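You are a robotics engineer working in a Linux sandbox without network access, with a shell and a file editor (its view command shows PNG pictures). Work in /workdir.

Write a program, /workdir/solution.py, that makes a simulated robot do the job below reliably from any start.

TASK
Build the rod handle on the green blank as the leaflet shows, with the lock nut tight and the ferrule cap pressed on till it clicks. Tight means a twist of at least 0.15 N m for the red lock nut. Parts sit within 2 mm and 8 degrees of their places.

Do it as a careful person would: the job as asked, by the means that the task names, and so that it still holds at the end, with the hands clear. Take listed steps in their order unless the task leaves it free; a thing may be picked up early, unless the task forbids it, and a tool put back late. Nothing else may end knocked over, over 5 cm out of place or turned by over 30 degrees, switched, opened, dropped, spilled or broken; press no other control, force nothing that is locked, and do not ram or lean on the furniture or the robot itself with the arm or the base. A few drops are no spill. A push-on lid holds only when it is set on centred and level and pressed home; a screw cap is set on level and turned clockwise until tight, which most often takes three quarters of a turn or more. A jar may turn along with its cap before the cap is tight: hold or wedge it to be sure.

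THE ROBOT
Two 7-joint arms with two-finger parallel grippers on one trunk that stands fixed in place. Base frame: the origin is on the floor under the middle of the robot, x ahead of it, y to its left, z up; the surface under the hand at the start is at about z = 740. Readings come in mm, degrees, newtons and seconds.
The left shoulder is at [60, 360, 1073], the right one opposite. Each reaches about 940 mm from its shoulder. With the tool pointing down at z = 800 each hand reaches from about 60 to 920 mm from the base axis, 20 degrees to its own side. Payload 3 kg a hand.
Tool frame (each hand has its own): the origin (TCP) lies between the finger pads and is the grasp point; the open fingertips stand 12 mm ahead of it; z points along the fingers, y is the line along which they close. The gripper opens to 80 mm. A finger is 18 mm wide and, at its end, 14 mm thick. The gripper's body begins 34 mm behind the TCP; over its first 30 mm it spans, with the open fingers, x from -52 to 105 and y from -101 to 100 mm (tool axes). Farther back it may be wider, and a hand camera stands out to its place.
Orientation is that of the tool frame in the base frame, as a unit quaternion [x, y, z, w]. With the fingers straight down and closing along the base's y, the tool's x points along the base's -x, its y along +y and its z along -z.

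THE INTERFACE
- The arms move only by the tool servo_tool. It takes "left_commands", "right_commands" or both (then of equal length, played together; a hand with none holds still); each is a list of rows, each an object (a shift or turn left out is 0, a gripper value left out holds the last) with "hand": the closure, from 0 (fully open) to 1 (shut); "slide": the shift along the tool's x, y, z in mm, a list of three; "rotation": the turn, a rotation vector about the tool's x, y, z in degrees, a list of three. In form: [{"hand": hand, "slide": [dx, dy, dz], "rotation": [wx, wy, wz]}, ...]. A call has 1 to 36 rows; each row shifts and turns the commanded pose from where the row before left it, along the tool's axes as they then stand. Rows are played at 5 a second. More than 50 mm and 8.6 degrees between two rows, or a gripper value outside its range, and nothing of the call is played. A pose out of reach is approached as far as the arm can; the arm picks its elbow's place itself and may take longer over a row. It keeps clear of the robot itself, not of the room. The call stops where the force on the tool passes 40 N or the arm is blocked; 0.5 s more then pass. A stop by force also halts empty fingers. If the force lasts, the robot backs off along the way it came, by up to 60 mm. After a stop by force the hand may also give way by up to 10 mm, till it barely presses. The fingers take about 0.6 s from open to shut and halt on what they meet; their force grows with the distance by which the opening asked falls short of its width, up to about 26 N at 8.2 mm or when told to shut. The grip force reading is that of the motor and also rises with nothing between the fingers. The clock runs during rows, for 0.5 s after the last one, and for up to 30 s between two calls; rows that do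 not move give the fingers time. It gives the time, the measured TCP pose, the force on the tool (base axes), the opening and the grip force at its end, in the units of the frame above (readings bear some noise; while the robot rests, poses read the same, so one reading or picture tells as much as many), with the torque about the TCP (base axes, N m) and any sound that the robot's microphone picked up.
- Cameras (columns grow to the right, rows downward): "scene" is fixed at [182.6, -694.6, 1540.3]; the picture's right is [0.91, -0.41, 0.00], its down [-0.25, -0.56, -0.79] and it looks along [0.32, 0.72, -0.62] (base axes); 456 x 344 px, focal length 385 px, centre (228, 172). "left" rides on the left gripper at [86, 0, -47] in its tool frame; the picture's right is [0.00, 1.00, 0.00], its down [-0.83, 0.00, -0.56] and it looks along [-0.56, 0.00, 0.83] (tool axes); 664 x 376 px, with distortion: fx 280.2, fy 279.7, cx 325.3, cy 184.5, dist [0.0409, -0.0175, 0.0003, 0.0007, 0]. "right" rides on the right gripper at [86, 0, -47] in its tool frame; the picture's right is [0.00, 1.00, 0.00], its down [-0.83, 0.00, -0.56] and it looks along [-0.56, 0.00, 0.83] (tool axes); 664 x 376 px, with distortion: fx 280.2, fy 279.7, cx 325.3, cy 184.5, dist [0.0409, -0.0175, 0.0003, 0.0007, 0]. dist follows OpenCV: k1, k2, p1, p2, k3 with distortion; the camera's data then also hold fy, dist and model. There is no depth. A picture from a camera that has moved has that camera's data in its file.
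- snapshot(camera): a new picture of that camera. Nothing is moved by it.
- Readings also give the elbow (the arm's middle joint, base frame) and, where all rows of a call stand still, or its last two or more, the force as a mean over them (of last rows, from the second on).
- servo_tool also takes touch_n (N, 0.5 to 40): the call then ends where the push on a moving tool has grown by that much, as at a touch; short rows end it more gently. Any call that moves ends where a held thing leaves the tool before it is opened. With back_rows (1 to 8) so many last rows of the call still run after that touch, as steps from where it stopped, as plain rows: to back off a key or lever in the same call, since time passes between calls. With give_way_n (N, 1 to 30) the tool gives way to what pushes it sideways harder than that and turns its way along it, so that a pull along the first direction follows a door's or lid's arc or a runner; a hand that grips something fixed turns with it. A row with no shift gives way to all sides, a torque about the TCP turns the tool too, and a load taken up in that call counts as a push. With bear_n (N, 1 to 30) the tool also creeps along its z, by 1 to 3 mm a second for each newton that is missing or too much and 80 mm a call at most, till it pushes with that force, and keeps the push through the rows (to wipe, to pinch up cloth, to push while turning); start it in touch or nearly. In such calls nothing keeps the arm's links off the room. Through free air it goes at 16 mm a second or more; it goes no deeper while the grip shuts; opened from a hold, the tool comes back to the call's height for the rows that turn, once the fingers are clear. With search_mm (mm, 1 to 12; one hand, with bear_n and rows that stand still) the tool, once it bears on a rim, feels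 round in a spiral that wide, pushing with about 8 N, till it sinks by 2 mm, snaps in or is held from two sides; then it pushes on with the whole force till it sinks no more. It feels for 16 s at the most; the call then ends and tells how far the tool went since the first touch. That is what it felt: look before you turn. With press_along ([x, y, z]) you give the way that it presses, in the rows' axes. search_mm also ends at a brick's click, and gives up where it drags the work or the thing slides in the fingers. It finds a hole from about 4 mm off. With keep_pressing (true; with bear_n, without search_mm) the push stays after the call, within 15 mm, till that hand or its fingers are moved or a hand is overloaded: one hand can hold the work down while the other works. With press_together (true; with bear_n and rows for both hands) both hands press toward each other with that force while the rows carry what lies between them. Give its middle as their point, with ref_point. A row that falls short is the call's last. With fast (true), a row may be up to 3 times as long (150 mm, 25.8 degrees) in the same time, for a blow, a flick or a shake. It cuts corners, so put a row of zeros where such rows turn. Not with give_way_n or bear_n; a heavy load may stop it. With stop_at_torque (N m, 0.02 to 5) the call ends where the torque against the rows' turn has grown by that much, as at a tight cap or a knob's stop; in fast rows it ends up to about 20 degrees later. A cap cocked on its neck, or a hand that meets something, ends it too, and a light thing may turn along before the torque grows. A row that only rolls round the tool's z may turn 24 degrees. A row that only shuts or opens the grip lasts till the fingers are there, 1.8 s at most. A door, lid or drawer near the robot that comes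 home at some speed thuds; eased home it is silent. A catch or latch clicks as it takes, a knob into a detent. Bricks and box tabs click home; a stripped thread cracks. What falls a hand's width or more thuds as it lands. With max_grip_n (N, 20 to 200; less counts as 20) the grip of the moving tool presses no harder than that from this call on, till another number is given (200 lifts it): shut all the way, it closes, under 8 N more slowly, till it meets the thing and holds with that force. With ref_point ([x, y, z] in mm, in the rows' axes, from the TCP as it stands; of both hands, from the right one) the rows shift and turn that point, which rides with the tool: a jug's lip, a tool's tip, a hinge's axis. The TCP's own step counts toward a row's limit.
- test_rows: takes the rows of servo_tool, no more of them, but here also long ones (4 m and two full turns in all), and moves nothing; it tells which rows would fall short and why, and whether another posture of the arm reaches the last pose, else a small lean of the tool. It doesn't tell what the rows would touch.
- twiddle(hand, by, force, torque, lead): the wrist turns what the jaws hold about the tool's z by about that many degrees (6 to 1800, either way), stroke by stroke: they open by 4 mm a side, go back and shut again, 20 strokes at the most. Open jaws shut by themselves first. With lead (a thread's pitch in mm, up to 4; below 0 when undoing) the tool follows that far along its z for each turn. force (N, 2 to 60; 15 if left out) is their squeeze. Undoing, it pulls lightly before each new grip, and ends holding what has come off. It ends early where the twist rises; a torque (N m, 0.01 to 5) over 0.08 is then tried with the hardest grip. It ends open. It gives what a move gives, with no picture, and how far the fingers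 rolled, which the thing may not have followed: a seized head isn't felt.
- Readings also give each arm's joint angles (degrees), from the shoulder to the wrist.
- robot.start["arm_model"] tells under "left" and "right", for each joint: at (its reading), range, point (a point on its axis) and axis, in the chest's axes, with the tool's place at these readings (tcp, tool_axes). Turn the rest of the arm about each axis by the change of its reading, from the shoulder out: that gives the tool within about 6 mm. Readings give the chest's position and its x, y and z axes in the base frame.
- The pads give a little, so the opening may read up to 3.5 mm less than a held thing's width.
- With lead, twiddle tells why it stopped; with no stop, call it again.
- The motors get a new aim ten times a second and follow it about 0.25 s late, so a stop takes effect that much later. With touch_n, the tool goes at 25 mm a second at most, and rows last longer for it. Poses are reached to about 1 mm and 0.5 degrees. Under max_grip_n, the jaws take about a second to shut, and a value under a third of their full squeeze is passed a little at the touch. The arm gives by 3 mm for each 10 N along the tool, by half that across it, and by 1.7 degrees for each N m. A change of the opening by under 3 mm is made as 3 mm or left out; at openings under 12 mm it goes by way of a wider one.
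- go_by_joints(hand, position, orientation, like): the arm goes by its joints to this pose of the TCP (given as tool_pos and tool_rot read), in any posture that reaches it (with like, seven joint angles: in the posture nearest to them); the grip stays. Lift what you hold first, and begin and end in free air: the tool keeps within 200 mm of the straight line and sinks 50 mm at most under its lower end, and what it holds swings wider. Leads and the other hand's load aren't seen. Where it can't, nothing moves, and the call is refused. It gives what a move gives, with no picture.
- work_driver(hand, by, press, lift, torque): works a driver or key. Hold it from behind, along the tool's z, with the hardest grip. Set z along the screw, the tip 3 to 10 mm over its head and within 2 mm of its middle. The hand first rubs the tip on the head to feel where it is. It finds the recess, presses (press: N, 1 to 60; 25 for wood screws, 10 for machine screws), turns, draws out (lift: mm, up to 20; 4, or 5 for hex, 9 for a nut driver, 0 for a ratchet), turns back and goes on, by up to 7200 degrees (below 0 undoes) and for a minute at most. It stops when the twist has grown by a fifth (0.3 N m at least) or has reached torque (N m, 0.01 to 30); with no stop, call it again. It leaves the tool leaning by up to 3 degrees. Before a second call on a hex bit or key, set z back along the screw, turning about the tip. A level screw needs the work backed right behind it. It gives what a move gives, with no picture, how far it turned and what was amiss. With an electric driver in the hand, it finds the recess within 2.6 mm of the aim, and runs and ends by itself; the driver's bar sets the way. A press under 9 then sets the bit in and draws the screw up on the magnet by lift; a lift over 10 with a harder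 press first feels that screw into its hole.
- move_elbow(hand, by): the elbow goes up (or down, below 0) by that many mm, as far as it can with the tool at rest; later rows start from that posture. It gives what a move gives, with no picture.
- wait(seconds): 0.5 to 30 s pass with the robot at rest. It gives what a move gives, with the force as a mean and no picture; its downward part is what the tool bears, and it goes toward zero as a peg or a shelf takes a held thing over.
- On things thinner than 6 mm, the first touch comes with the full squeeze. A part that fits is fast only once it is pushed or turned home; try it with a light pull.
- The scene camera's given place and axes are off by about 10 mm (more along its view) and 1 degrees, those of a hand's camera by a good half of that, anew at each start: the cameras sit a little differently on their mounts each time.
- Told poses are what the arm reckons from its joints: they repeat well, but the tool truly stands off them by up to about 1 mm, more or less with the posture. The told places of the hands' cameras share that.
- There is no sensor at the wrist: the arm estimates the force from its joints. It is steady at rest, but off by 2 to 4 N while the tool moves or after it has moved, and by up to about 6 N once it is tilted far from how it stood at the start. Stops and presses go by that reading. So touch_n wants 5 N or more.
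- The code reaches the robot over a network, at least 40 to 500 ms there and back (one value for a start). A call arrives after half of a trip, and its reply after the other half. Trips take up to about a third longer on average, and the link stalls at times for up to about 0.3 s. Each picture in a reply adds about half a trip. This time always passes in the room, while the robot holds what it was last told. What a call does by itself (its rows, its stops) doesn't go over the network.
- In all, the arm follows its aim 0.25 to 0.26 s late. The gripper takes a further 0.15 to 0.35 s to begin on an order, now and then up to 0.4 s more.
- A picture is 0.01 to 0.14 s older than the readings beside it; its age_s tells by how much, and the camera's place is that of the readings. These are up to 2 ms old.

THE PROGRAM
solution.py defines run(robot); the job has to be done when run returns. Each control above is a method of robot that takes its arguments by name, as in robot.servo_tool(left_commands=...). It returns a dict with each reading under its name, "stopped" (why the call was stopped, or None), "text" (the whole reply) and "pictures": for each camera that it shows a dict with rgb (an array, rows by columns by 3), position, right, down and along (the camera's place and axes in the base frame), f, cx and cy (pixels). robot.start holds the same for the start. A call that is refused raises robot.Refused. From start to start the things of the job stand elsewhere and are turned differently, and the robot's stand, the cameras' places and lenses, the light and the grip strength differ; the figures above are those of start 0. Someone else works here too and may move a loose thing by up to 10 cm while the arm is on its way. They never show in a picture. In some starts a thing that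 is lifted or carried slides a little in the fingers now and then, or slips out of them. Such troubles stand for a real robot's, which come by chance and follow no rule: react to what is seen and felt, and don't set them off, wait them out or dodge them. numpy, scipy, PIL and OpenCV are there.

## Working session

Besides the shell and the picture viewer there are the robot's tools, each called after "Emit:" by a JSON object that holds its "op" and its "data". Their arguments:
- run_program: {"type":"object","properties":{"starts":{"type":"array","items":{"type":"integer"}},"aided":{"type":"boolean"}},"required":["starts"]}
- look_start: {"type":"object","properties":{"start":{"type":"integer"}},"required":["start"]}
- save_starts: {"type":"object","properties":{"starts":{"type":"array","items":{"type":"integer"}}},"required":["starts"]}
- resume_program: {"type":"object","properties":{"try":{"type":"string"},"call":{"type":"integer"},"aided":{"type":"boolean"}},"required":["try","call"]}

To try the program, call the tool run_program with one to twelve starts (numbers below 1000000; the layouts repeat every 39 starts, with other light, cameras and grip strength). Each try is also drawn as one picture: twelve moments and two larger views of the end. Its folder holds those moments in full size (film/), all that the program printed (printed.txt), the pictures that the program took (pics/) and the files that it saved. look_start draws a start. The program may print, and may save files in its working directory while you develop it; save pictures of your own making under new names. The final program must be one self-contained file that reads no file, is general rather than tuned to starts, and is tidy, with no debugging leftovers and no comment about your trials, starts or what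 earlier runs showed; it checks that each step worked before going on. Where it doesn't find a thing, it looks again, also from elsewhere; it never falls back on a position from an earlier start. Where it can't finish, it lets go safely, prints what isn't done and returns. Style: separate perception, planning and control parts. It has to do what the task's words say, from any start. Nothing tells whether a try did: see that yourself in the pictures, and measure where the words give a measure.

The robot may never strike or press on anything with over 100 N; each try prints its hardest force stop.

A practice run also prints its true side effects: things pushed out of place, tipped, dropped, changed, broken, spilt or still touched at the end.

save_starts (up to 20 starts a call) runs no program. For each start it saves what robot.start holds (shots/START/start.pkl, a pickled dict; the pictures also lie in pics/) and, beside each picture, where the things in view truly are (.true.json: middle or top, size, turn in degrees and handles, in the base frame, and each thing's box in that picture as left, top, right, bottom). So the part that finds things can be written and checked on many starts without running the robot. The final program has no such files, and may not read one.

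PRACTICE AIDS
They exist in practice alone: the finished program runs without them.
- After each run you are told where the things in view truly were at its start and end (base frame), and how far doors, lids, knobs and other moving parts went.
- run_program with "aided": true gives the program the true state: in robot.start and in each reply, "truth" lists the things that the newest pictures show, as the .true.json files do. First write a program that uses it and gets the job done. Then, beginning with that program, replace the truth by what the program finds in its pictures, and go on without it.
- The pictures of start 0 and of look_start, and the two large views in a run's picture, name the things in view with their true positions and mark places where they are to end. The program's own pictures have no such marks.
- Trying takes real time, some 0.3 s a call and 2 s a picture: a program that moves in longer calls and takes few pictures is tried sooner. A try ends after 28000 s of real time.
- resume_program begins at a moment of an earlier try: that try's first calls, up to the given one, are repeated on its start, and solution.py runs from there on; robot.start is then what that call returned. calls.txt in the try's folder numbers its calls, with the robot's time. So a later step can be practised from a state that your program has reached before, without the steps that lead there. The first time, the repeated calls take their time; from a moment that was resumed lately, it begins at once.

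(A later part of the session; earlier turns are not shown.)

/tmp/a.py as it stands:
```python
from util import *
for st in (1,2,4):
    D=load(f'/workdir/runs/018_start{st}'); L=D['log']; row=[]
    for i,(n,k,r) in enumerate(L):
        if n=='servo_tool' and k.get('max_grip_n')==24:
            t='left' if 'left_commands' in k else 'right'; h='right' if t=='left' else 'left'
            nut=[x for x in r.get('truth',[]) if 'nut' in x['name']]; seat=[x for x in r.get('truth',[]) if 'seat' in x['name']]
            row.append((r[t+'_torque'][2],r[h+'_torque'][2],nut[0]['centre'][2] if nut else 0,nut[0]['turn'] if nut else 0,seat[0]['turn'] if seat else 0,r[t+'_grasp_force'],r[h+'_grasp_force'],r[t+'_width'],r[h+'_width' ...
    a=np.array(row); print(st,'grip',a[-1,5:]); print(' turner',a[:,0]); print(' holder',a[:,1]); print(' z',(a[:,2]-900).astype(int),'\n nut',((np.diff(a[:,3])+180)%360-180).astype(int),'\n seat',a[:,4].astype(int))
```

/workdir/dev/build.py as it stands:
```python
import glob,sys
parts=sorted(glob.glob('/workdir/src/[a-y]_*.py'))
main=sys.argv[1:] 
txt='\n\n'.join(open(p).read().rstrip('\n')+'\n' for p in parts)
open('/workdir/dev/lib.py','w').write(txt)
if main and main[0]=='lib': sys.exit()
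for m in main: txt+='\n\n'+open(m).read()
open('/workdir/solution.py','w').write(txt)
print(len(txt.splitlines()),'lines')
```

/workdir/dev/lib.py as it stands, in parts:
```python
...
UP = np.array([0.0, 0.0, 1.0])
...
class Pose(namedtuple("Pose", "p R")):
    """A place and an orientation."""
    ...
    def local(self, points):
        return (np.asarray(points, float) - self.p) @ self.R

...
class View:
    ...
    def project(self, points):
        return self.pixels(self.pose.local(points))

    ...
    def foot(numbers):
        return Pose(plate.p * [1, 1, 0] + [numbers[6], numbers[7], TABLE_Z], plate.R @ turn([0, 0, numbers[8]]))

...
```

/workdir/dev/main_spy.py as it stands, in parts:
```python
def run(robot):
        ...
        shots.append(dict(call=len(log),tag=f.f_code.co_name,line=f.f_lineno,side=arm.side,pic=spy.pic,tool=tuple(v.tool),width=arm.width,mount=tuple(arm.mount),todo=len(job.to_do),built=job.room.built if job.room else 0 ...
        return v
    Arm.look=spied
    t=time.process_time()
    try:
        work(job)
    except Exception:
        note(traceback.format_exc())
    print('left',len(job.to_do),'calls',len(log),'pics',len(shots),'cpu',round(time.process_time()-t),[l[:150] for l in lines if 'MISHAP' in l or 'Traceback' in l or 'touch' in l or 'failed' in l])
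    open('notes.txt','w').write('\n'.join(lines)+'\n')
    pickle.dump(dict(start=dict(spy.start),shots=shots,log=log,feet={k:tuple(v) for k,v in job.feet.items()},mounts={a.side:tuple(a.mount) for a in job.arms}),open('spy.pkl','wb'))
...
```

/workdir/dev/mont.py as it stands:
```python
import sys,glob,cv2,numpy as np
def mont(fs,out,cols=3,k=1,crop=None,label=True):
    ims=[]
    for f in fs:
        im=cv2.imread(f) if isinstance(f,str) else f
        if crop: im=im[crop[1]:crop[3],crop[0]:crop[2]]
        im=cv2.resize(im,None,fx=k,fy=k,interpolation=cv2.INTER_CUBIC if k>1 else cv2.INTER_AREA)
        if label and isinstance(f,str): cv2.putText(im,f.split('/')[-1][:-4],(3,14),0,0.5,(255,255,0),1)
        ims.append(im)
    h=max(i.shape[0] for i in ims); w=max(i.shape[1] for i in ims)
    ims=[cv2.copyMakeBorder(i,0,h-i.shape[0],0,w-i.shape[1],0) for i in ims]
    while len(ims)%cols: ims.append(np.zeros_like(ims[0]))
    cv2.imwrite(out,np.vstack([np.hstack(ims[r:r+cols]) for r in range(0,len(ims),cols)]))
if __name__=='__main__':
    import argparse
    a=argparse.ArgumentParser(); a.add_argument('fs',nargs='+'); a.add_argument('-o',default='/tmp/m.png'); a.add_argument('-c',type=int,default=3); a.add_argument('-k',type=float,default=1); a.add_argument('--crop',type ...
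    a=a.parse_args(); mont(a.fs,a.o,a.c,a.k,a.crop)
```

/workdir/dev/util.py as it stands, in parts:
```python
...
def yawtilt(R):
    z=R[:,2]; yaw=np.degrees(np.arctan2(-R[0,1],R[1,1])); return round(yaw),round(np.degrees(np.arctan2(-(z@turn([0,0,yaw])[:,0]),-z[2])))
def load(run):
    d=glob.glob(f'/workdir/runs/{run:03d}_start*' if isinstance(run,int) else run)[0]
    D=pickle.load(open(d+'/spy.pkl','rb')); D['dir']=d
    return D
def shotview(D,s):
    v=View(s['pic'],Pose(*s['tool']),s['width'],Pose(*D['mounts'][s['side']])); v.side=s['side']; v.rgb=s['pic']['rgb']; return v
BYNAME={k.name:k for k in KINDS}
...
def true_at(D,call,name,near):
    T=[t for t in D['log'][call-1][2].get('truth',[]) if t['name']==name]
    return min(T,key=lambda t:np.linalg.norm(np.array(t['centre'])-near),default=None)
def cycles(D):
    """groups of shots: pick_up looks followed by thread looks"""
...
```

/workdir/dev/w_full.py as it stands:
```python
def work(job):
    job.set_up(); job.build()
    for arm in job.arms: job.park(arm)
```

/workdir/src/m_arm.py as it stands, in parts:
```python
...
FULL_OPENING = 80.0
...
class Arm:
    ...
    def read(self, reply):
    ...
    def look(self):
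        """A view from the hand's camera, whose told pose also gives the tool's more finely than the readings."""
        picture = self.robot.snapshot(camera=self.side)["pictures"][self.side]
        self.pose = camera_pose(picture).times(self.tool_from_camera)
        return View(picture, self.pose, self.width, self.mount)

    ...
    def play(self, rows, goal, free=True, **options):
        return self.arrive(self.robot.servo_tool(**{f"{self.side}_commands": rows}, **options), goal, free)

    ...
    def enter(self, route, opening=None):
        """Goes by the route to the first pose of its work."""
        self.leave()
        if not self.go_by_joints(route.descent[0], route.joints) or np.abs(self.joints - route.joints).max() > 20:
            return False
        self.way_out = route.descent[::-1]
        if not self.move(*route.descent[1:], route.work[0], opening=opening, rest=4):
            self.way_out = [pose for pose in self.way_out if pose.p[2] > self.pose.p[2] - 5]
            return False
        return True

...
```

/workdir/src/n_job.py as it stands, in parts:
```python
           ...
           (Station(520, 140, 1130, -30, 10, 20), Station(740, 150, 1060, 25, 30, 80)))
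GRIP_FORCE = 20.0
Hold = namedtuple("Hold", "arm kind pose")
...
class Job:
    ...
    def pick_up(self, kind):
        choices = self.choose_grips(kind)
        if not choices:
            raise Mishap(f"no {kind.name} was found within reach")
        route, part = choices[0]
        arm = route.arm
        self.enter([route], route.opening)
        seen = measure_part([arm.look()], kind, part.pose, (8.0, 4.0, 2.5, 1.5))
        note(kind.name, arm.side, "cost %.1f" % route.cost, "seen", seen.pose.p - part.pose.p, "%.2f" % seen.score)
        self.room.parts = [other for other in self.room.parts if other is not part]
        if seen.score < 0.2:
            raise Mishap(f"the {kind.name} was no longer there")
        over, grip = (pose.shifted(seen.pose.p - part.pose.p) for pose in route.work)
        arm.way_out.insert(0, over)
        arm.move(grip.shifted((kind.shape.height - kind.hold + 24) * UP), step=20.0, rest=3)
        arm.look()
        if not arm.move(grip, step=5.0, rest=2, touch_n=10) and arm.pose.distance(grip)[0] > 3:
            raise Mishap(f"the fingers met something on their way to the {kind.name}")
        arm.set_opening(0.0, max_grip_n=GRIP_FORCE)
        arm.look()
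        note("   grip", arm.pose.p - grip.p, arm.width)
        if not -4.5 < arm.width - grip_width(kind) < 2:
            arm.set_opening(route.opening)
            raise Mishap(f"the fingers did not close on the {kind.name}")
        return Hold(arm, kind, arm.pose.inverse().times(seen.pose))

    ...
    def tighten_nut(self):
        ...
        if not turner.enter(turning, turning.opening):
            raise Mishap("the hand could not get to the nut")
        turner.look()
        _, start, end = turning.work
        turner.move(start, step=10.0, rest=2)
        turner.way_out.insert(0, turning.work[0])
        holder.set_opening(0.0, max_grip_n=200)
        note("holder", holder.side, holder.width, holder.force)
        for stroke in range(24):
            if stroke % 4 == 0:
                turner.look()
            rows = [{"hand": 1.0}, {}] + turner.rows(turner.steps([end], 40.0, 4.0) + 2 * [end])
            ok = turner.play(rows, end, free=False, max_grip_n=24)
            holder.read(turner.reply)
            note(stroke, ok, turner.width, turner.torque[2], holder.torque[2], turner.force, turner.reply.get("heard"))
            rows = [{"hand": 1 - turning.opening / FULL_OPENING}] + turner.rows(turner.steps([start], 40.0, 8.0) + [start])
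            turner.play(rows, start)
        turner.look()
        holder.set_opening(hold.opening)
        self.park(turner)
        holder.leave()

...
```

```bash
cd /workdir && dev/py -c "
from util import *
D=load('/workdir/runs/018_start1'); print([x for x in D['log'][300][2]['truth'] if 'nut' in x['name']])"; sed -i "s/\['turn'\]/.get('turned',0)/g" /tmp/a.py; dev/py /tmp/a.py
```

```text
[{'name': 'red lock nut', 'centre': [615.0, -180.0, 934.0], 'size': [28.0, 28.0, 13.0], 'yaw': -88.0, 'tilt': 0, 'foot_top_z': [927.0, 940.0]}]
1 grip [26.4 42.1 27.  25.7]
 turner [0.36 0.39 0.25 0.46 0.36 0.45 0.2  0.4  0.19 0.29 0.04 0.16 0.24 0.04 0.22 0.25 0.04 0.51 0.24 0.57 0.53 0.53 0.54 0.31]
 holder [-0.13 -0.22 -0.24 -0.06 -0.26 -0.19 -0.13 -0.15 -0.08 -0.23 -0.33 -0.34 -0.45 -0.35 -0.46 -0.41 -0.27 -0.48 -0.44 -0.41 -0.5  -0.6  -0.51 -0.44]
 z [35 34 34 34 33 33 33 33 32 32 31 31 31 31 30 30 30 29 29 29 29 29 29 29] 
 nut [0 0 0 0 0 0 0 0 0 0 0 0 0 0 0 0 0 0 0 0 0 0 0] 
 seat [0 0 0 0 0 0 0 0 0 0 0 0 0 0 0 0 0 0 0 0 0 0 0 0]
2 grip [23.9 26.5 27.4 25.9]
 turner [ 0.03 -0.13 -0.12 -0.02 -0.24 -0.16 -0.06 -0.27 -0.24  0.04 -0.03 -0.03 -0.1   0.01 -0.11  0.07 -0.14  0.04  0.29  0.22  0.18  0.    0.12  0.19]
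 holder [ 0.26  0.16  0.14  0.12  0.11  0.2   0.14  0.08  0.05 -0.09  0.08  0.19  0.08 -0.04  0.04  0.05  0.09 -0.09 -0.08 -0.04 -0.14 -0.17 -0.07 -0.15]
 z [35 34 34 34 34 33 33 32 32 32 32 31 31 31 30 30 30 29 29 29 29 29 29 29] 
 nut [0 0 0 0 0 0 0 0 0 0 0 0 0 0 0 0 0 0 0 0 0 0 0] 
 seat [0 0 0 0 0 0 0 0 0 0 0 0 0 0 0 0 0 0 0 0 0 0 0 0]
4 grip [23.3 41.  27.1 25.7]
 turner [ 0.39  0.1   0.2   0.37  0.15  0.01  0.22  0.28 -0.06  0.36  0.27  0.37  0.21  0.23  0.37  0.19 -0.03  0.37  0.27  0.5   0.52  0.29  0.34  0.52]
 holder [-0.14 -0.24 -0.23 -0.16 -0.16 -0.13 -0.13 -0.09 -0.23 -0.39 -0.33 -0.18 -0.22 -0.25 -0.3  -0.27 -0.38 -0.45 -0.37 -0.31 -0.36 -0.35 -0.49 -0.38]
 z [35 34 34 34 33 33 33 32 32 32 32 31 31 31 30 30 30 29 29 29 29 29 29 29] 
 nut [0 0 0 0 0 0 0 0 0 0 0 0 0 0 0 0 0 0 0 0 0 0 0] 
 seat [0 0 0 0 0 0 0 0 0 0 0 0 0 0 0 0 0 0 0 0 0 0 0 0]
```

```bash
cd /workdir
python3 - <<'E'
s=open('src/n_job.py').read()
s=s.replace("if seen.score < 0.2:","if seen.score < 0.1:")
s=s.replace("GRIP_FORCE = 20.0","GRIP_FORCE = 25.0")
s=s.replace("for stroke in range(24):","for stroke in range(22):")
s=s.replace("max_grip_n=24)","max_grip_n=30)")
s=s.replace("""            rows = [{"hand": 1 - turning.opening / FULL_OPENING}] + turner.rows(""","""            turner.play([{"hand": 1 - turning.opening / FULL_OPENING}, {}, {}], end, free=False)
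            rows = turner.rows(""")
s=s.replace("            if stroke % 4 == 0:\n                turner.look()\n","")
open('src/n_job.py','w').write(s)
s=open('src/m_arm.py').read()
s=s.replace("route.work[0], opening=opening, rest=4)","route.work[0], opening=opening, step=20.0, rest=4)")
open('src/m_arm.py','w').write(s)
s=open('dev/main_spy.py').read()
s=s.replace("[l[:150] for l in lines if 'MISHAP' in l or 'Traceback' in l or 'touch' in l or 'failed' in l])","'touches',sum('touch at' in l for l in lines),[l[:110] for l in lines if 'MISHAP' in l or 'Traceback' in l or 'failed' in l][:4])")
open('dev/main_spy.py','w').write(s)
E
python3 dev/build.py dev/main_spy.py dev/w_full.py
```

```text
1471 lines
```

Emit:
{"op": "run_program", "data": {"starts": [3,5,6,8,9,10,11,12,13,14], "aided": true}}

```text
start 3: the program ran to its end; ended at 381 s after 204 calls; force stops 0; side effects: none; picture: runs/020_start3/film.png
truly, at the start (base frame, mm): rubber butt ring middle [722.0, 291.0, 749.0], turned -179.0 degrees; pale cork ring middle [842.0, 166.0, 746.0], turned -146.0 degrees; dark cork ring middle [733.0, 381.0, 746.0], turned 48.0 degrees; pale cork ring middle [752.0, -32.0, 746.0], turned -177.0 degrees; pale cork ring middle [767.0, 494.0, 746.0], turned -77.0 degrees; dark cork ring middle [647.0, 391.0, 746.0], turned 141.0 degrees; pale cork ring middle [658.0, 235.0, 746.0], turned -114.0 degrees; gold trim ring middle [514.0, 302.0, 744.0], turned -130.0 degrees; reel seat middle [664.0, 27.0, 777.0], turned -47.0 degrees; sliding hood middle [718.0, 238.0, 747.0], turned -25.0 degrees; tapered fore grip middle [497.0, 98.0, 757.0], turned -97.0 degrees; winding check middle [564.0, 73.0, 744.0], turned 168.0 degrees; red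 lock nut middle [602.0, -168.0, 746.0], turned 16.0 degrees; yellow ferrule cap middle [695.0, -154.0, 749.0], turned -116.0 degrees
truly, at the end (base frame, mm): rubber butt ring middle [715.0, 120.0, 775.0], turned 164.0 degrees; pale cork ring middle [900.0, 90.0, 746.0], turned -146.0 degrees; dark cork ring middle [715.0, 120.0, 803.0], turned 6.0 degrees; pale cork ring middle [715.0, 120.0, 828.0], turned 156.0 degrees; pale cork ring middle [715.0, 120.0, 816.0], turned -138.0 degrees; dark cork ring middle [715.0, 120.0, 841.0], turned 147.0 degrees; pale cork ring middle [715.0, 120.0, 790.0], turned -143.0 degrees; gold trim ring middle [514.0, 302.0, 744.0], turned -130.0 degrees; reel seat middle [664.0, 27.0, 777.0], turned -47.0 degrees; sliding hood middle [718.0, 238.0, 747.0], turned -25.0 degrees; tapered fore grip middle [497.0, 98.0, 757.0], turned -97.0 degrees; winding check middle [564.0, 73.0, 744.0], turned 168.0 degrees; red lock nut middle [602.0, -168.0, 746.0], turned 16.0 degrees; yellow ferrule cap middle [695.0, -154.0, 749.0], turned -116.0 degrees
left 8 calls 204 pics 69 cpu 27 touches 5 ['[173] MISHAP the pale cork ring was no longer there', '[182] MISHAP no pale cork ring was found within reach', '[189] MISHAP no pale cork ring was found within reach', '[196] MISHAP no pale cork ring was found within reach']

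start 5: the program ran to its end; ended at 921 s after 456 calls; force stops 0; side effects: none; picture: runs/020_start5/film.png
truly, at the start (base frame, mm): rubber butt ring middle [785.0, 94.0, 749.0], turned -78.0 degrees; pale cork ring middle [551.0, 448.0, 746.0], turned -62.0 degrees; dark cork ring middle [794.0, 290.0, 746.0], turned 112.0 degrees; pale cork ring middle [828.0, 20.0, 746.0], turned 157.0 degrees; pale cork ring middle [541.0, 6.0, 746.0], turned 38.0 degrees; dark cork ring middle [747.0, 182.0, 746.0], turned 102.0 degrees; pale cork ring middle [480.0, 192.0, 746.0], turned 51.0 degrees; gold trim ring middle [647.0, 278.0, 744.0], turned 68.0 degrees; reel seat middle [723.0, -107.0, 777.0], turned -76.0 degrees; sliding hood middle [750.0, 22.0, 747.0], turned 127.0 degrees; tapered fore grip middle [565.0, -128.0, 757.0], turned -13.0 degrees; winding check middle [652.0, -57.0, 744.0], turned 172.0 degrees; red lock nut middle [531.0, -57.0, 746.0], turned -40.0 degrees; yellow ferrule cap middle [768.0, -136.0, 749.0], turned 8.0 degrees
truly, at the end (base frame, mm): rubber butt ring middle [665.0, 70.0, 775.0], turned -27.0 degrees; pale cork ring middle [665.0, 70.0, 815.0], turned -135.0 degrees; dark cork ring middle [665.0, 70.0, 803.0], turned 68.0 degrees; pale cork ring middle [665.0, 70.0, 853.0], turned 142.0 degrees; pale cork ring middle [665.0, 70.0, 790.0], turned 54.0 degrees; dark cork ring middle [665.0, 70.0, 841.0], turned 147.0 degrees; pale cork ring middle [665.0, 71.0, 828.0], turned 5.0 degrees; gold trim ring middle [665.0, 70.0, 864.0], turned 41.0 degrees; reel seat middle [665.0, 70.0, 905.0], turned -67.0 degrees; sliding hood middle [665.0, 70.0, 916.0], turned 128.0 degrees; tapered fore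 grip middle [666.0, 70.0, 959.0], turned 32.0 degrees; winding check middle [665.0, 70.0, 980.0], turned 157.0 degrees; red lock nut middle [665.0, 70.0, 929.0], turned -21.0 degrees; yellow ferrule cap middle [665.0, 70.0, 1008.0], turned 6.0 degrees
left 0 calls 456 pics 118 cpu 23 touches 4 ['[370] MISHAP the tapered fore grip was no longer there']

start 6: the program ran to its end; ended at 862 s after 477 calls; force stops 0; side effects: none; picture: runs/020_start6/film.png
truly, at the start (base frame, mm): rubber butt ring middle [564.0, 207.0, 749.0], turned -173.0 degrees; pale cork ring middle [639.0, -208.0, 746.0], turned 14.0 degrees; dark cork ring middle [525.0, -3.0, 746.0], turned 13.0 degrees; pale cork ring middle [668.0, 124.0, 746.0], turned -41.0 degrees; pale cork ring middle [678.0, 360.0, 746.0], turned -178.0 degrees; dark cork ring middle [733.0, 242.0, 746.0], turned -88.0 degrees; pale cork ring middle [657.0, 182.0, 746.0], turned 107.0 degrees; gold trim ring middle [458.0, -38.0, 744.0], turned -67.0 degrees; reel seat middle [506.0, -348.0, 777.0], turned -85.0 degrees; sliding hood middle [558.0, -156.0, 747.0], turned -67.0 degrees; tapered fore grip middle [740.0, 164.0, 757.0], turned -102.0 degrees; winding check middle [792.0, -40.0, 744.0], turned 73.0 degrees; red lock nut middle [580.0, 70.0, 746.0], turned -23.0 degrees; yellow ferrule cap middle [748.0, -133.0, 749.0], turned 128.0 degrees
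truly, at the end (base frame, mm): rubber butt ring middle [665.0, -30.0, 775.0], turned 138.0 degrees; pale cork ring middle [665.0, -30.0, 828.0], turned 44.0 degrees; dark cork ring middle [665.0, -30.0, 841.0], turned 30.0 degrees; pale cork ring middle [665.0, -29.0, 815.0], turned -58.0 degrees; pale cork ring middle [665.0, -29.0, 853.0], turned 115.0 degrees; dark cork ring middle [665.0, -30.0, 803.0], turned -88.0 degrees; pale cork ring middle [665.0, -30.0, 790.0], turned 108.0 degrees; gold trim ring middle [665.0, -29.0, 864.0], turned -94.0 degrees; reel seat middle [665.0, -30.0, 905.0], turned -38.0 degrees; sliding hood middle [665.0, -30.0, 916.0], turned 13.0 degrees; tapered fore grip middle [665.0, -30.0, 959.0], turned -132.0 degrees; winding check middle [665.0, -30.0, 980.0], turned 104.0 degrees; red lock nut middle [665.0, -30.0, 929.0], turned -75.0 degrees; yellow ferrule cap middle [665.0, -30.0, 1009.0], turned 97.0 degrees
left 0 calls 477 pics 131 cpu 27 touches 2 ['[127] MISHAP the left arm was stopped on its way up: stopped in row 4 (left hand): the held thing left the too', '[262] route failed stopped (right hand): the held thing left the tool; the commanded pose is now the measured ', '[262] MISHAP no way to the work was found', '[270] MISHAP no sliding hood was found within reach']

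start 8: the program ran to its end; ended at 851 s after 464 calls; force stops 0; side effects: none; picture: runs/020_start8/film.png
truly, at the start (base frame, mm): rubber butt ring middle [553.0, -37.0, 749.0], turned -141.0 degrees; pale cork ring middle [663.0, -40.0, 746.0], turned 151.0 degrees; dark cork ring middle [803.0, 65.0, 746.0], turned -79.0 degrees; pale cork ring middle [642.0, 220.0, 746.0], turned -92.0 degrees; pale cork ring middle [565.0, 362.0, 746.0], turned 124.0 degrees; dark cork ring middle [720.0, 294.0, 746.0], turned -24.0 degrees; pale cork ring middle [538.0, 127.0, 746.0], turned 91.0 degrees; gold trim ring middle [623.0, 352.0, 744.0], turned 96.0 degrees; reel seat middle [469.0, 111.0, 777.0], turned -129.0 degrees; sliding hood middle [611.0, -224.0, 747.0], turned -121.0 degrees; tapered fore grip middle [804.0, -141.0, 757.0], turned 69.0 degrees; winding check middle [719.0, 126.0, 744.0], turned -83.0 degrees; red lock nut middle [482.0, 17.0, 746.0], turned -11.0 degrees; yellow ferrule cap middle [641.0, -275.0, 749.0], turned 132.0 degrees
truly, at the end (base frame, mm): 
left 0 calls 463 pics 122 cpu 27 touches 3 ['[146] MISHAP the dark cork ring was no longer there', '[397] route failed None [-18.7 -36.   -0.7 141.   -0.3  75.2 -19.1] [-33.5  53.   81.9  83.7 -55.9  80.2  27. ', '[397] MISHAP no way to the work was found']

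start 9: the program ran to its end; ended at 448 s after 216 calls; force stops 0; side effects: none; picture: runs/020_start9/film.png
truly, at the start (base frame, mm): rubber butt ring middle [758.0, 319.0, 749.0], turned -174.0 degrees; pale cork ring middle [790.0, 198.0, 746.0], turned 62.0 degrees; dark cork ring middle [789.0, 423.0, 746.0], turned 72.0 degrees; pale cork ring middle [543.0, 14.0, 746.0], turned -29.0 degrees; pale cork ring middle [817.0, 40.0, 746.0], turned -19.0 degrees; dark cork ring middle [619.0, 295.0, 746.0], turned -131.0 degrees; pale cork ring middle [590.0, 122.0, 746.0], turned 28.0 degrees; gold trim ring middle [547.0, 194.0, 744.0], turned 41.0 degrees; reel seat middle [819.0, -20.0, 777.0], turned 77.0 degrees; sliding hood middle [796.0, -79.0, 747.0], turned -133.0 degrees; tapered fore grip middle [613.0, -8.0, 757.0], turned 60.0 degrees; winding check middle [623.0, 50.0, 744.0], turned -117.0 degrees; red lock nut middle [706.0, -62.0, 746.0], turned -143.0 degrees; yellow ferrule cap middle [764.0, -156.0, 749.0], turned -107.0 degrees
truly, at the end (base frame, mm): rubber butt ring middle [715.0, 70.0, 775.0], turned -177.0 degrees; pale cork ring middle [715.0, 70.0, 828.0], turned 33.0 degrees; dark cork ring middle [715.0, 70.0, 803.0], turned 60.0 degrees; pale cork ring middle [715.0, 70.0, 790.0], turned -45.0 degrees; pale cork ring middle [817.0, 40.0, 746.0], turned -19.0 degrees; dark cork ring middle [715.0, 70.0, 841.0], turned 161.0 degrees; pale cork ring middle [715.0, 70.0, 816.0], turned 65.0 degrees; gold trim ring middle [547.0, 194.0, 744.0], turned 41.0 degrees; reel seat middle [819.0, -20.0, 777.0], turned 77.0 degrees; sliding hood middle [796.0, -79.0, 747.0], turned -133.0 degrees; tapered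 fore grip middle [613.0, -8.0, 757.0], turned 60.0 degrees; winding check middle [623.0, 50.0, 744.0], turned -117.0 degrees; red lock nut middle [706.0, -62.0, 746.0], turned -143.0 degrees; yellow ferrule cap middle [764.0, -156.0, 749.0], turned -107.0 degrees
left 8 calls 216 pics 75 cpu 25 touches 3 ['[151] MISHAP the fingers did not close on the dark cork ring', '[184] MISHAP no pale cork ring was found within reach', '[193] MISHAP no pale cork ring was found within reach', '[200] MISHAP no pale cork ring was found within reach']

start 10: the program ran to its end; ended at 784 s after 443 calls; force stops 0; side effects: none; picture: runs/020_start10/film.png
truly, at the start (base frame, mm): rubber butt ring middle [843.0, -49.0, 749.0], turned -177.0 degrees; pale cork ring middle [740.0, 256.0, 746.0], turned 50.0 degrees; dark cork ring middle [559.0, 150.0, 746.0], turned 63.0 degrees; pale cork ring middle [470.0, 118.0, 746.0], turned -40.0 degrees; pale cork ring middle [538.0, -106.0, 746.0], turned -76.0 degrees; dark cork ring middle [552.0, 44.0, 746.0], turned -156.0 degrees; pale cork ring middle [626.0, 323.0, 746.0], turned -179.0 degrees; gold trim ring middle [598.0, -181.0, 744.0], turned 32.0 degrees; reel seat middle [633.0, 146.0, 777.0], turned 75.0 degrees; sliding hood middle [700.0, 81.0, 747.0], turned -179.0 degrees; tapered fore grip middle [484.0, -132.0, 757.0], turned -117.0 degrees; winding check middle [676.0, -407.0, 744.0], turned -157.0 degrees; red lock nut middle [687.0, -265.0, 746.0], turned 44.0 degrees; yellow ferrule cap middle [742.0, 76.0, 749.0], turned -158.0 degrees
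truly, at the end (base frame, mm): rubber butt ring middle [665.0, -30.0, 775.0], turned -136.0 degrees; pale cork ring middle [665.0, -30.0, 815.0], turned 3.0 degrees; dark cork ring middle [665.0, -29.0, 841.0], turned 17.0 degrees; pale cork ring middle [665.0, -29.0, 853.0], turned 4.0 degrees; pale cork ring middle [665.0, -30.0, 828.0], turned -81.0 degrees; dark cork ring middle [665.0, -30.0, 803.0], turned -156.0 degrees; pale cork ring middle [665.0, -30.0, 790.0], turned -179.0 degrees; gold trim ring middle [665.0, -30.0, 864.0], turned 47.0 degrees; reel seat middle [665.0, -30.0, 905.0], turned 32.0 degrees; sliding hood middle [665.0, -30.0, 916.0], turned -121.0 degrees; tapered fore grip middle [665.0, -30.0, 959.0], turned -117.0 degrees; winding check middle [665.0, -30.0, 980.0], turned -98.0 degrees; red lock nut middle [665.0, -30.0, 929.0], turned 21.0 degrees; yellow ferrule cap middle [665.0, -30.0, 1008.0], turned -158.0 degrees
left 0 calls 443 pics 113 cpu 21 touches 2 []

start 11: the program ran to its end; ended at 805 s after 442 calls; force stops 0; side effects: none; picture: runs/020_start11/film.png
truly, at the start (base frame, mm): rubber butt ring middle [390.0, -304.0, 749.0], turned -73.0 degrees; pale cork ring middle [714.0, 102.0, 746.0], turned -112.0 degrees; dark cork ring middle [769.0, -58.0, 746.0], turned -36.0 degrees; pale cork ring middle [628.0, -62.0, 746.0], turned -140.0 degrees; pale cork ring middle [519.0, -186.0, 746.0], turned 110.0 degrees; dark cork ring middle [753.0, 8.0, 746.0], turned 28.0 degrees; pale cork ring middle [792.0, -201.0, 746.0], turned 109.0 degrees; gold trim ring middle [528.0, -385.0, 744.0], turned 148.0 degrees; reel seat middle [513.0, -280.0, 777.0], turned 153.0 degrees; sliding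 hood middle [858.0, -237.0, 747.0], turned 21.0 degrees; tapered fore grip middle [636.0, -325.0, 757.0], turned 73.0 degrees; winding check middle [781.0, -559.0, 744.0], turned -24.0 degrees; red lock nut middle [708.0, -397.0, 746.0], turned 169.0 degrees; yellow ferrule cap middle [786.0, -253.0, 749.0], turned -79.0 degrees
truly, at the end (base frame, mm): rubber butt ring middle [665.0, -230.0, 775.0], turned -48.0 degrees; pale cork ring middle [665.0, -230.0, 828.0], turned -174.0 degrees; dark cork ring middle [665.0, -230.0, 803.0], turned -1.0 degrees; pale cork ring middle [665.0, -230.0, 790.0], turned -147.0 degrees; pale cork ring middle [665.0, -230.0, 815.0], turned 125.0 degrees; dark cork ring middle [665.0, -230.0, 841.0], turned 12.0 degrees; pale cork ring middle [665.0, -230.0, 853.0], turned 78.0 degrees; gold trim ring middle [665.0, -230.0, 864.0], turned -168.0 degrees; reel seat middle [665.0, -230.0, 905.0], turned 177.0 degrees; sliding hood middle [664.0, -230.0, 916.0], turned 56.0 degrees; tapered fore grip middle [666.0, -230.0, 959.0], turned 73.0 degrees; winding check middle [666.0, -230.0, 980.0], turned -40.0 degrees; red lock nut middle [665.0, -230.0, 929.0], turned 178.0 degrees; yellow ferrule cap middle [665.0, -230.0, 1008.0], turned -109.0 degrees
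left 0 calls 442 pics 113 cpu 21 touches 4 []

start 12: the program ran to its end; ended at 910 s after 465 calls; force stops 0; side effects: none; picture: runs/020_start12/film.png
truly, at the start (base frame, mm): rubber butt ring middle [495.0, 180.0, 749.0], turned 81.0 degrees; pale cork ring middle [705.0, 384.0, 746.0], turned -132.0 degrees; dark cork ring middle [638.0, 285.0, 746.0], turned -130.0 degrees; pale cork ring middle [704.0, 133.0, 746.0], turned 34.0 degrees; pale cork ring middle [790.0, 58.0, 746.0], turned 160.0 degrees; dark cork ring middle [624.0, 130.0, 746.0], turned 117.0 degrees; pale cork ring middle [695.0, -89.0, 746.0], turned -56.0 degrees; gold trim ring middle [597.0, -100.0, 744.0], turned 133.0 degrees; reel seat middle [643.0, 218.0, 777.0], turned -134.0 degrees; sliding hood middle [537.0, -219.0, 747.0], turned 93.0 degrees; tapered fore grip middle [538.0, -107.0, 757.0], turned -90.0 degrees; winding check middle [704.0, -162.0, 744.0], turned -96.0 degrees; red lock nut middle [498.0, -22.0, 746.0], turned 63.0 degrees; yellow ferrule cap middle [821.0, -111.0, 749.0], turned 15.0 degrees
truly, at the end (base frame, mm): rubber butt ring middle [665.0, 20.0, 775.0], turned 154.0 degrees; pale cork ring middle [665.0, 20.0, 815.0], turned -146.0 degrees; dark cork ring middle [665.0, 20.0, 841.0], turned -131.0 degrees; pale cork ring middle [665.0, 20.0, 790.0], turned 34.0 degrees; pale cork ring middle [665.0, 20.0, 853.0], turned -151.0 degrees; dark cork ring middle [665.0, 20.0, 803.0], turned 87.0 degrees; pale cork ring middle [665.0, 20.0, 828.0], turned -52.0 degrees; gold trim ring middle [665.0, 20.0, 864.0], turned 148.0 degrees; reel seat middle [665.0, 20.0, 905.0], turned -155.0 degrees; sliding hood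 middle [665.0, 20.0, 916.0], turned 39.0 degrees; tapered fore grip middle [665.0, 20.0, 959.0], turned -75.0 degrees; winding check middle [665.0, 20.0, 980.0], turned -96.0 degrees; red lock nut middle [665.0, 20.0, 929.0], turned 30.0 degrees; yellow ferrule cap middle [665.0, 20.0, 1008.0], turned 45.0 degrees
left 0 calls 465 pics 120 cpu 21 touches 5 ['[148] MISHAP the fingers did not close on the dark cork ring']

start 13: the program ran to its end; ended at 991 s after 461 calls; force stops 0; side effects: none; picture: runs/020_start13/film.png
truly, at the start (base frame, mm): rubber butt ring middle [608.0, 49.0, 749.0], turned -114.0 degrees; pale cork ring middle [770.0, 254.0, 746.0], turned -165.0 degrees; dark cork ring middle [736.0, 74.0, 746.0], turned -154.0 degrees; pale cork ring middle [789.0, -66.0, 746.0], turned 22.0 degrees; pale cork ring middle [465.0, 50.0, 746.0], turned -107.0 degrees; dark cork ring middle [729.0, -148.0, 746.0], turned 142.0 degrees; pale cork ring middle [490.0, -93.0, 746.0], turned -113.0 degrees; gold trim ring middle [779.0, 175.0, 744.0], turned 75.0 degrees; reel seat middle [528.0, -38.0, 777.0], turned -32.0 degrees; sliding hood middle [572.0, 181.0, 747.0], turned 25.0 degrees; tapered fore grip middle [700.0, 128.0, 757.0], turned -97.0 degrees; winding check middle [682.0, -272.0, 744.0], turned 176.0 degrees; red lock nut middle [563.0, -148.0, 746.0], turned 167.0 degrees; yellow ferrule cap middle [614.0, -142.0, 749.0], turned -37.0 degrees
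truly, at the end (base frame, mm): rubber butt ring middle [665.0, -30.0, 775.0], turned -94.0 degrees; pale cork ring middle [665.0, -29.0, 828.0], turned 153.0 degrees; dark cork ring middle [665.0, -30.0, 803.0], turned 176.0 degrees; pale cork ring middle [665.0, -29.0, 853.0], turned -29.0 degrees; pale cork ring middle [665.0, -30.0, 790.0], turned -123.0 degrees; dark cork ring middle [665.0, -30.0, 841.0], turned 170.0 degrees; pale cork ring middle [665.0, -30.0, 815.0], turned -94.0 degrees; gold trim ring middle [665.0, -29.0, 864.0], turned 71.0 degrees; reel seat middle [665.0, -29.0, 905.0], turned -66.0 degrees; sliding hood middle [665.0, -29.0, 916.0], turned -4.0 degrees; tapered fore grip middle [665.0, -29.0, 959.0], turned -111.0 degrees; red lock nut middle [665.0, -29.0, 929.0], turned 114.0 degrees; yellow ferrule cap middle [665.0, -30.0, 1008.0], turned -7.0 degrees
left 0 calls 461 pics 118 cpu 22 touches 5 ['[26] MISHAP the rubber butt ring was no longer there']

start 14: the program ran to its end; ended at 856 s after 473 calls; force stops 0; side effects: none; picture: runs/020_start14/film.png
truly, at the start (base frame, mm): rubber butt ring middle [532.0, -44.0, 749.0], turned 92.0 degrees; pale cork ring middle [591.0, 65.0, 746.0], turned 172.0 degrees; dark cork ring middle [692.0, 188.0, 746.0], turned -35.0 degrees; pale cork ring middle [488.0, 175.0, 746.0], turned 132.0 degrees; pale cork ring middle [679.0, 245.0, 746.0], turned -91.0 degrees; dark cork ring middle [753.0, 368.0, 746.0], turned -41.0 degrees; pale cork ring middle [821.0, 117.0, 746.0], turned -73.0 degrees; gold trim ring middle [484.0, 272.0, 744.0], turned -51.0 degrees; reel seat middle [825.0, -160.0, 777.0], turned 12.0 degrees; sliding hood middle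 [662.0, -316.0, 747.0], turned -17.0 degrees; tapered fore grip middle [706.0, -205.0, 757.0], turned -41.0 degrees; winding check middle [633.0, -363.0, 744.0], turned -25.0 degrees; red lock nut middle [818.0, -47.0, 746.0], turned -37.0 degrees; yellow ferrule cap middle [596.0, -138.0, 749.0], turned 16.0 degrees; leaflet middle [914.0, 375.0, 873.0], turned -87.0 degrees
truly, at the end (base frame, mm): rubber butt ring middle [715.0, 20.0, 775.0], turned 61.0 degrees; pale cork ring middle [715.0, 20.0, 828.0], turned 143.0 degrees; dark cork ring middle [715.0, 20.0, 803.0], turned -54.0 degrees; pale cork ring middle [715.0, 20.0, 790.0], turned 103.0 degrees; pale cork ring middle [715.0, 20.0, 815.0], turned -135.0 degrees; dark cork ring middle [715.0, 20.0, 841.0], turned -41.0 degrees; pale cork ring middle [715.0, 20.0, 853.0], turned -63.0 degrees; gold trim ring middle [715.0, 20.0, 864.0], turned -82.0 degrees; reel seat middle [715.0, 20.0, 905.0], turned 35.0 degrees; sliding hood middle [715.0, 20.0, 916.0], turned -26.0 degrees; tapered fore grip middle [715.0, 20.0, 959.0], turned -57.0 degrees; winding check middle [715.0, 20.0, 980.0], turned -40.0 degrees; red lock nut middle [715.0, 20.0, 929.0], turned -57.0 degrees; yellow ferrule cap middle [715.0, 20.0, 1008.0], turned -29.0 degrees
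left 0 calls 473 pics 127 cpu 24 touches 2 ['[32] MISHAP the right arm was stopped on its way up: stopped in row 6 (right hand): the held thing left the to', '[190] MISHAP the left arm was stopped on its way up: stopped in row 4 (left hand): the held thing left the too']
```

```bash
cd /workdir
cat > /tmp/a.py <<'E'
from util import *
for st in (3,5,6,8,9,10,11,12,13,14):
    D=load(f'/workdir/runs/020_start{st}'); L=D['log']
    for i,(n,k,r) in enumerate(L):
        if r.get('stopped') and 'left the tool' in r['stopped']:
            sd='left' if 'left hand' in r['stopped'] else 'right'
            s=[s for s in D['shots'] if s['call']<=i and s['tag']=='pick_up'][-1]; name=s['loc']['kind']; p0=s['tool'][0]
            print(st,i+1,NK[name],n,'picked at',p0.round(),'tool',r[sd+'_tool_pos'],'w',r[sd+'_width'],r.get('heard'))
            for j in (i,i+1,i+3,i+8):
                t=true_at(D,j+1,name,p0); print('     ',t and (t['centre'],t['tilt']),end='')
            print()
    for c in cycles(D):
        if len(c)<7: continue
        kind=BYNAME[c[0]['loc']['kind']]; t=[true_at(D,s['call'],kind.name,s['tool'][0]) for s in c]
        if any(x is None for x in t[2:6]): continue
        loc=[Pose(*s['tool']).local(x['centre']) for s,x in zip(c[2:6],t[2:6])]
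        if max(np.linalg.norm(l-loc[0]) for l in loc)>2.2 or max(x['tilt'] for x in t[2:6])>2: print(st,'SLIDE',NK[kind.name],[ (l-loc[0]).round(0).tolist() for l in loc[1:]],[x['tilt'] for x in t[2:6]],yawtilt(c[2]['tool'][1]))
E
dev/py /tmp/a.py; tail -22 runs/020_start8/notes.txt | cut -c1-220; tail -4 runs/020_start6/notes.txt | cut -c1-200
```

```text
3 SLIDE pale [[-0.0, -0.0, -0.0], [-0.0, -1.0, 3.0], [-1.0, -1.0, 3.0]] [0, 0, 0, 3] (-45, 0)
3 SLIDE dark [[-1.0, 0.0, -0.0], [-1.0, 0.0, -0.0], [-1.0, -0.0, -1.0]] [0, 0, 0, 3] (-45, 0)
3 SLIDE dark [[-0.0, 0.0, -1.0], [-0.0, 0.0, -0.0], [-1.0, -0.0, -1.0]] [0, 0, 0, 5] (-90, 0)
5 SLIDE pale [[1.0, -0.0, -1.0], [-0.0, 0.0, -0.0], [1.0, -0.0, -2.0]] [0, 0, 0, 2] (-165, 32)
5 SLIDE grip [[0.0, 1.0, 0.0], [1.0, 1.0, 0.0], [2.0, 1.0, 0.0]] [0, 0, 0, 0] (30, 0)
6 127 pale servo_tool picked at [679. 360. 755.] tool [678.2, 360.8, 876.1] w 7.2 None
      ([671.0, 362.0, 746.0], 0)      ([671.0, 362.0, 746.0], 0)      ([671.0, 362.0, 746.0], 0)      ([671.0, 362.0, 746.0], 0)
6 262 hood go_by_joints picked at [ 555. -154.  755.] tool [611.1, -97.5, 1098.9] w 7.8 thud
      ([624.0, -361.0, 755.0], 66)      ([671.0, -707.0, 747.0], 0)      ([671.0, -707.0, 747.0], 0)      ([671.0, -707.0, 747.0], 0)
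10 SLIDE pale [[-0.0, 0.0, 0.0], [-0.0, 0.0, -0.0], [-0.0, 1.0, -0.0]] [0, 0, 0, 3] (-105, 0)
13 SLIDE pale [[-0.0, -1.0, 4.0], [-0.0, -1.0, 4.0], [-0.0, -1.0, 4.0]] [0, 0, 0, 0] (-165, 0)
13 SLIDE pale [[-1.0, 1.0, 4.0], [-2.0, 1.0, 3.0], [-1.0, 0.0, 4.0]] [0, 1, 0, 0] (-45, 0)
14 32 butt servo_tool picked at [530. -43. 756.] tool [530.3, -44.0, 955.0] w 11.1 thud
      ([527.0, -45.0, 749.0], 0)      ([527.0, -45.0, 749.0], 0)      ([527.0, -45.0, 749.0], 0)      ([527.0, -45.0, 749.0], 0)
14 190 pale servo_tool picked at [823. 118. 756.] tool [822.1, 118.8, 867.0] w 4.4 None
      ([816.0, 115.0, 746.0], 0)      ([816.0, 115.0, 746.0], 0)      ([816.0, 115.0, 746.0], 0)      ([816.0, 115.0, 746.0], 0)
[404] parts 2 of 2 []
[407] winding check left cost 3.1 seen [-0.2  0.1  0. ] 0.72
[412]    grip [-1.  -0.   0.1] 21.1
[416]    held [ 1.9  0.  -1.4] 1.0 0.51 blank [-0.5 -0.3  0. ] 0.59
[423]    down True [  0.3   0.6 -36. ] [0.1 1.3 0.6] 21.1
[425]    heard None
[432] yellow ferrule cap right cost 0.3 seen [0.  0.9 0. ] 0.53
[437]    grip [ 0.8 -0.6  0.1] 17.7
[441]    held [ 0.4  0.  -0.7] 0.7 0.27 blank [-0.1  0.1  0. ] 0.68
[447]    touch at [-0.6  1.1 -5.8] [-0.4  1.8  1.4] stopped in row 6 (right hand): the force on the tool changed by as much as was asked; the commanded pose now lies on the row's line, as far along as the tool got
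[448]    search [ -0.9   1.2 -14.3] stopped in row 3 (right hand): it sank and bears again, or is held from two sides; the commanded pose is now the measured one time_s: 832.4
left_tool_pos: [400.0, 480.3, 1150.0]
left_tool_rot: [0.0, 1.0, 0.001, 0.002]
left_ft_force: [-0.8, -0.4, -0.3]
left_mean force: [-0.54, -0.62, 0.11]
left_torque: [0.04, -0.07, -0.04]
left_width: 34.0
left_grasp_force: 0.0
left_joint angles: [-18.4, -36.3, -0.8, 141.3, -0.6, 74.8, -18.
[449]    down True [ -0.8   1.5 -12.7] [-1.1  2.5 -1. ] 17.7
[451]    heard None
[459] press 14 [ 616.5   69.6 1029.2] [-2.3 -2.3 14.5] snap None
[459]    held [ 0.7  0.  -0.9] 0.0 0.70 blank [ 0.7 -0.4  0. ] 0.63
[463]    down True [ -0.   -0.2 -11.9] [ 1.7  1.  -0.2] 17.9
[465]    heard None
[473] press 14 [ 664.9  -29.4 1029.9] [ 0.6 -0.2 12.4] snap None
```

```bash
cd /workdir && cat > /tmp/b.py <<'E'
from util import *
for st in (5,6,8,10,11,12,13,14):
    D=load(f'/workdir/runs/020_start{st}'); L=D['log']; row=[]
    for i,(n,k,r) in enumerate(L):
        if n=='servo_tool' and k.get('max_grip_n')==30:
            t='left' if 'left_commands' in k else 'right'; h='right' if t=='left' else 'left'; q=L[i+1][2]
            nut=[x for x in r.get('truth',[]) if 'nut' in x['name']]
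            row.append((r[t+'_torque'][2]-q[t+'_torque'][2],q[h+'_torque'][2]-r[h+'_torque'][2],nut[0]['yaw'] if nut else 0,r[t+'_grasp_force'],r[h+'_grasp_force']))
    a=np.array(row); d=((np.diff(a[:,2])+180)%360-180).astype(int); k=int(np.argmax(np.abs(d)<45))+1
    print(st,'grip',a[-1,3:],'seats',k,d[k-2:k+2],'turner free %.2f %.2f tight'%(a[:k,0].mean(),a[:k,0].std()),a[k:,0],'holder %.2f %.2f'%(a[:k,1].mean(),a[:k,1].std()),a[k:,1])
E
dev/py /tmp/b.py
```

```text
5 grip [25.5 39.3] seats 18 [-60 -14  -1  -2] turner free 0.00 0.05 tight [0.26 0.23 0.08 0.29] holder -0.01 0.06 [ 0.2  -0.06  0.11  0.26]
6 grip [31.3 30.8] seats 18 [-60 -37  -2   0] turner free -0.00 0.04 tight [0.32 0.3  0.24 0.28] holder 0.02 0.06 [0.13 0.1  0.49 0.22]
8 grip [25.8 25.8] seats 1 [] turner free -0.03 0.00 tight [ 0.06  0.01  0.1   0.03  0.01  0.08  0.15  0.12  0.13  0.02  0.17  0.05  0.08  0.09  0.1  -0.02 -0.01 -0.03 -0.03 -0.01  0.06] holder -0.01 0.00 [-0.01  0.03  0.04 -0.02 -0.03  0.01  0.01  0.01  0.02  0.01  0.02 -0.02  0.01 -0.06  0.    0.03 -0.12 -0.01  0.03 -0.05 -0.02]
10 grip [24.  23.9] seats 18 [-60 -10 -12 -10] turner free 0.03 0.08 tight [ 0.14 -0.02  0.29  0.15] holder -0.00 0.05 [0.3  0.11 0.28 0.24]
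11 grip [26.9 44.7] seats 18 [-60  -5  -3  -1] turner free 0.01 0.06 tight [0.24 0.28 0.25 0.12] holder -0.01 0.05 [0.15 0.09 0.3  0.22]
12 grip [27.9 36.3] seats 18 [-56 -10  -1   0] turner free 0.01 0.06 tight [0.25 0.16 0.07 0.34] holder 0.00 0.04 [0.26 0.14 0.3  0.32]
13 grip [30.2 29.4] seats 18 [-55 -18 -13 -35] turner free 0.01 0.08 tight [0.09 0.25 0.25 0.21] holder -0.01 0.07 [0.24 0.29 0.36 0.14]
14 grip [27.9 35. ] seats 18 [-59  -7  -3  -7] turner free 0.03 0.07 tight [0.21 0.29 0.29 0.2 ] holder 0.02 0.05 [0.23 0.29 0.24 0.21]
```

```bash
cd /workdir
grep -nE "seat|hood|nut|grip |down|touch|holder|MISHAP|failed" runs/020_start8/notes.txt | sed -n '24,48p' | cut -c1-130; cat > /tmp/a.py <<'E'
from util import *
D=load('/workdir/runs/020_start8'); foot=Pose(*D['feet']['left']); ims=[]
S=[s for s in D['shots'] if s['tag'] in('tighten_nut','press_cap')]+[c[-1] for c in cycles(D) if c[0]['loc']['kind'] in('reel seat','sliding hood','red lock nut')]
for s in sorted(S,key=lambda s:s['call']):
    v=shotview(D,s); u=v.project(foot.p+195*UP).astype(int); x0=np.clip(u[0]-60,0,664-120); y0=np.clip(u[1]-80,0,376-160)
    ims.append(cv2.resize(np.ascontiguousarray(v.rgb[y0:y0+160,x0:x0+120,::-1]),None,fx=2,fy=2,interpolation=cv2.INTER_CUBIC))
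    print(s['call'],s['tag'],[(NK[t['name']],t['centre'][2],t['tilt']) for t in D['log'][s['call']-1][2].get('truth',[]) if t['name'] in NK and t['centre'][2]>890])
cv2.imwrite('/tmp/m.png',np.hstack(ims))
E
dev/py /tmp/a.py
```

```text
65:[263]    down True [  0.6   0.2 -42.7] [ 0.7 -0.2 -0.5] 26.2
67:[271] red lock nut right cost 0.2 seen [0.5 0.2 0. ] 0.65
68:[276]    grip [0.9 0.2 0.3] 26.9
70:[287]    down True [ -0.2  -0.2 -42.7] [ 0.9  1.3 -0.1] 26.7
72:[302] holder right 20.7 [-0.9 -1.   0.2]
95:[376] tapered fore grip right cost 0.6 seen [0.6 0.4 0. ] 0.57
96:[381]    grip [ 0.6 -0.1  0.2] 25.5
98:[389]    touch at [-0.3  0.4 -4.9] [0.5 0.5 0.8] stopped in row 6 (right hand): the force on the tool changed by as much as was
108:[391]    down False [ -1.5   0.4 -12.3] [1.  1.6 1.6] 25.5
110:[397] route failed None [-18.7 -36.   -0.7 141.   -0.3  75.2 -19.1] [-33.5  53.   81.9  83.7 -55.9  80.2  27. ]
111:[397] MISHAP no way to the work was found
114:[412]    grip [-1.  -0.   0.1] 21.1
116:[423]    down True [  0.3   0.6 -36. ] [0.1 1.3 0.6] 21.1
119:[437]    grip [ 0.8 -0.6  0.1] 17.7
121:[447]    touch at [-0.6  1.1 -5.8] [-0.4  1.8  1.4] stopped in row 6 (right hand): the force on the tool changed by as much as
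131:[449]    down True [ -0.8   1.5 -12.7] [-1.1  2.5 -1. ] 17.7
242 thread []
267 thread []
291 thread []
296 tighten_nut []
300 tighten_nut []
369 tighten_nut []
457 press_cap []
461 press_cap []
```

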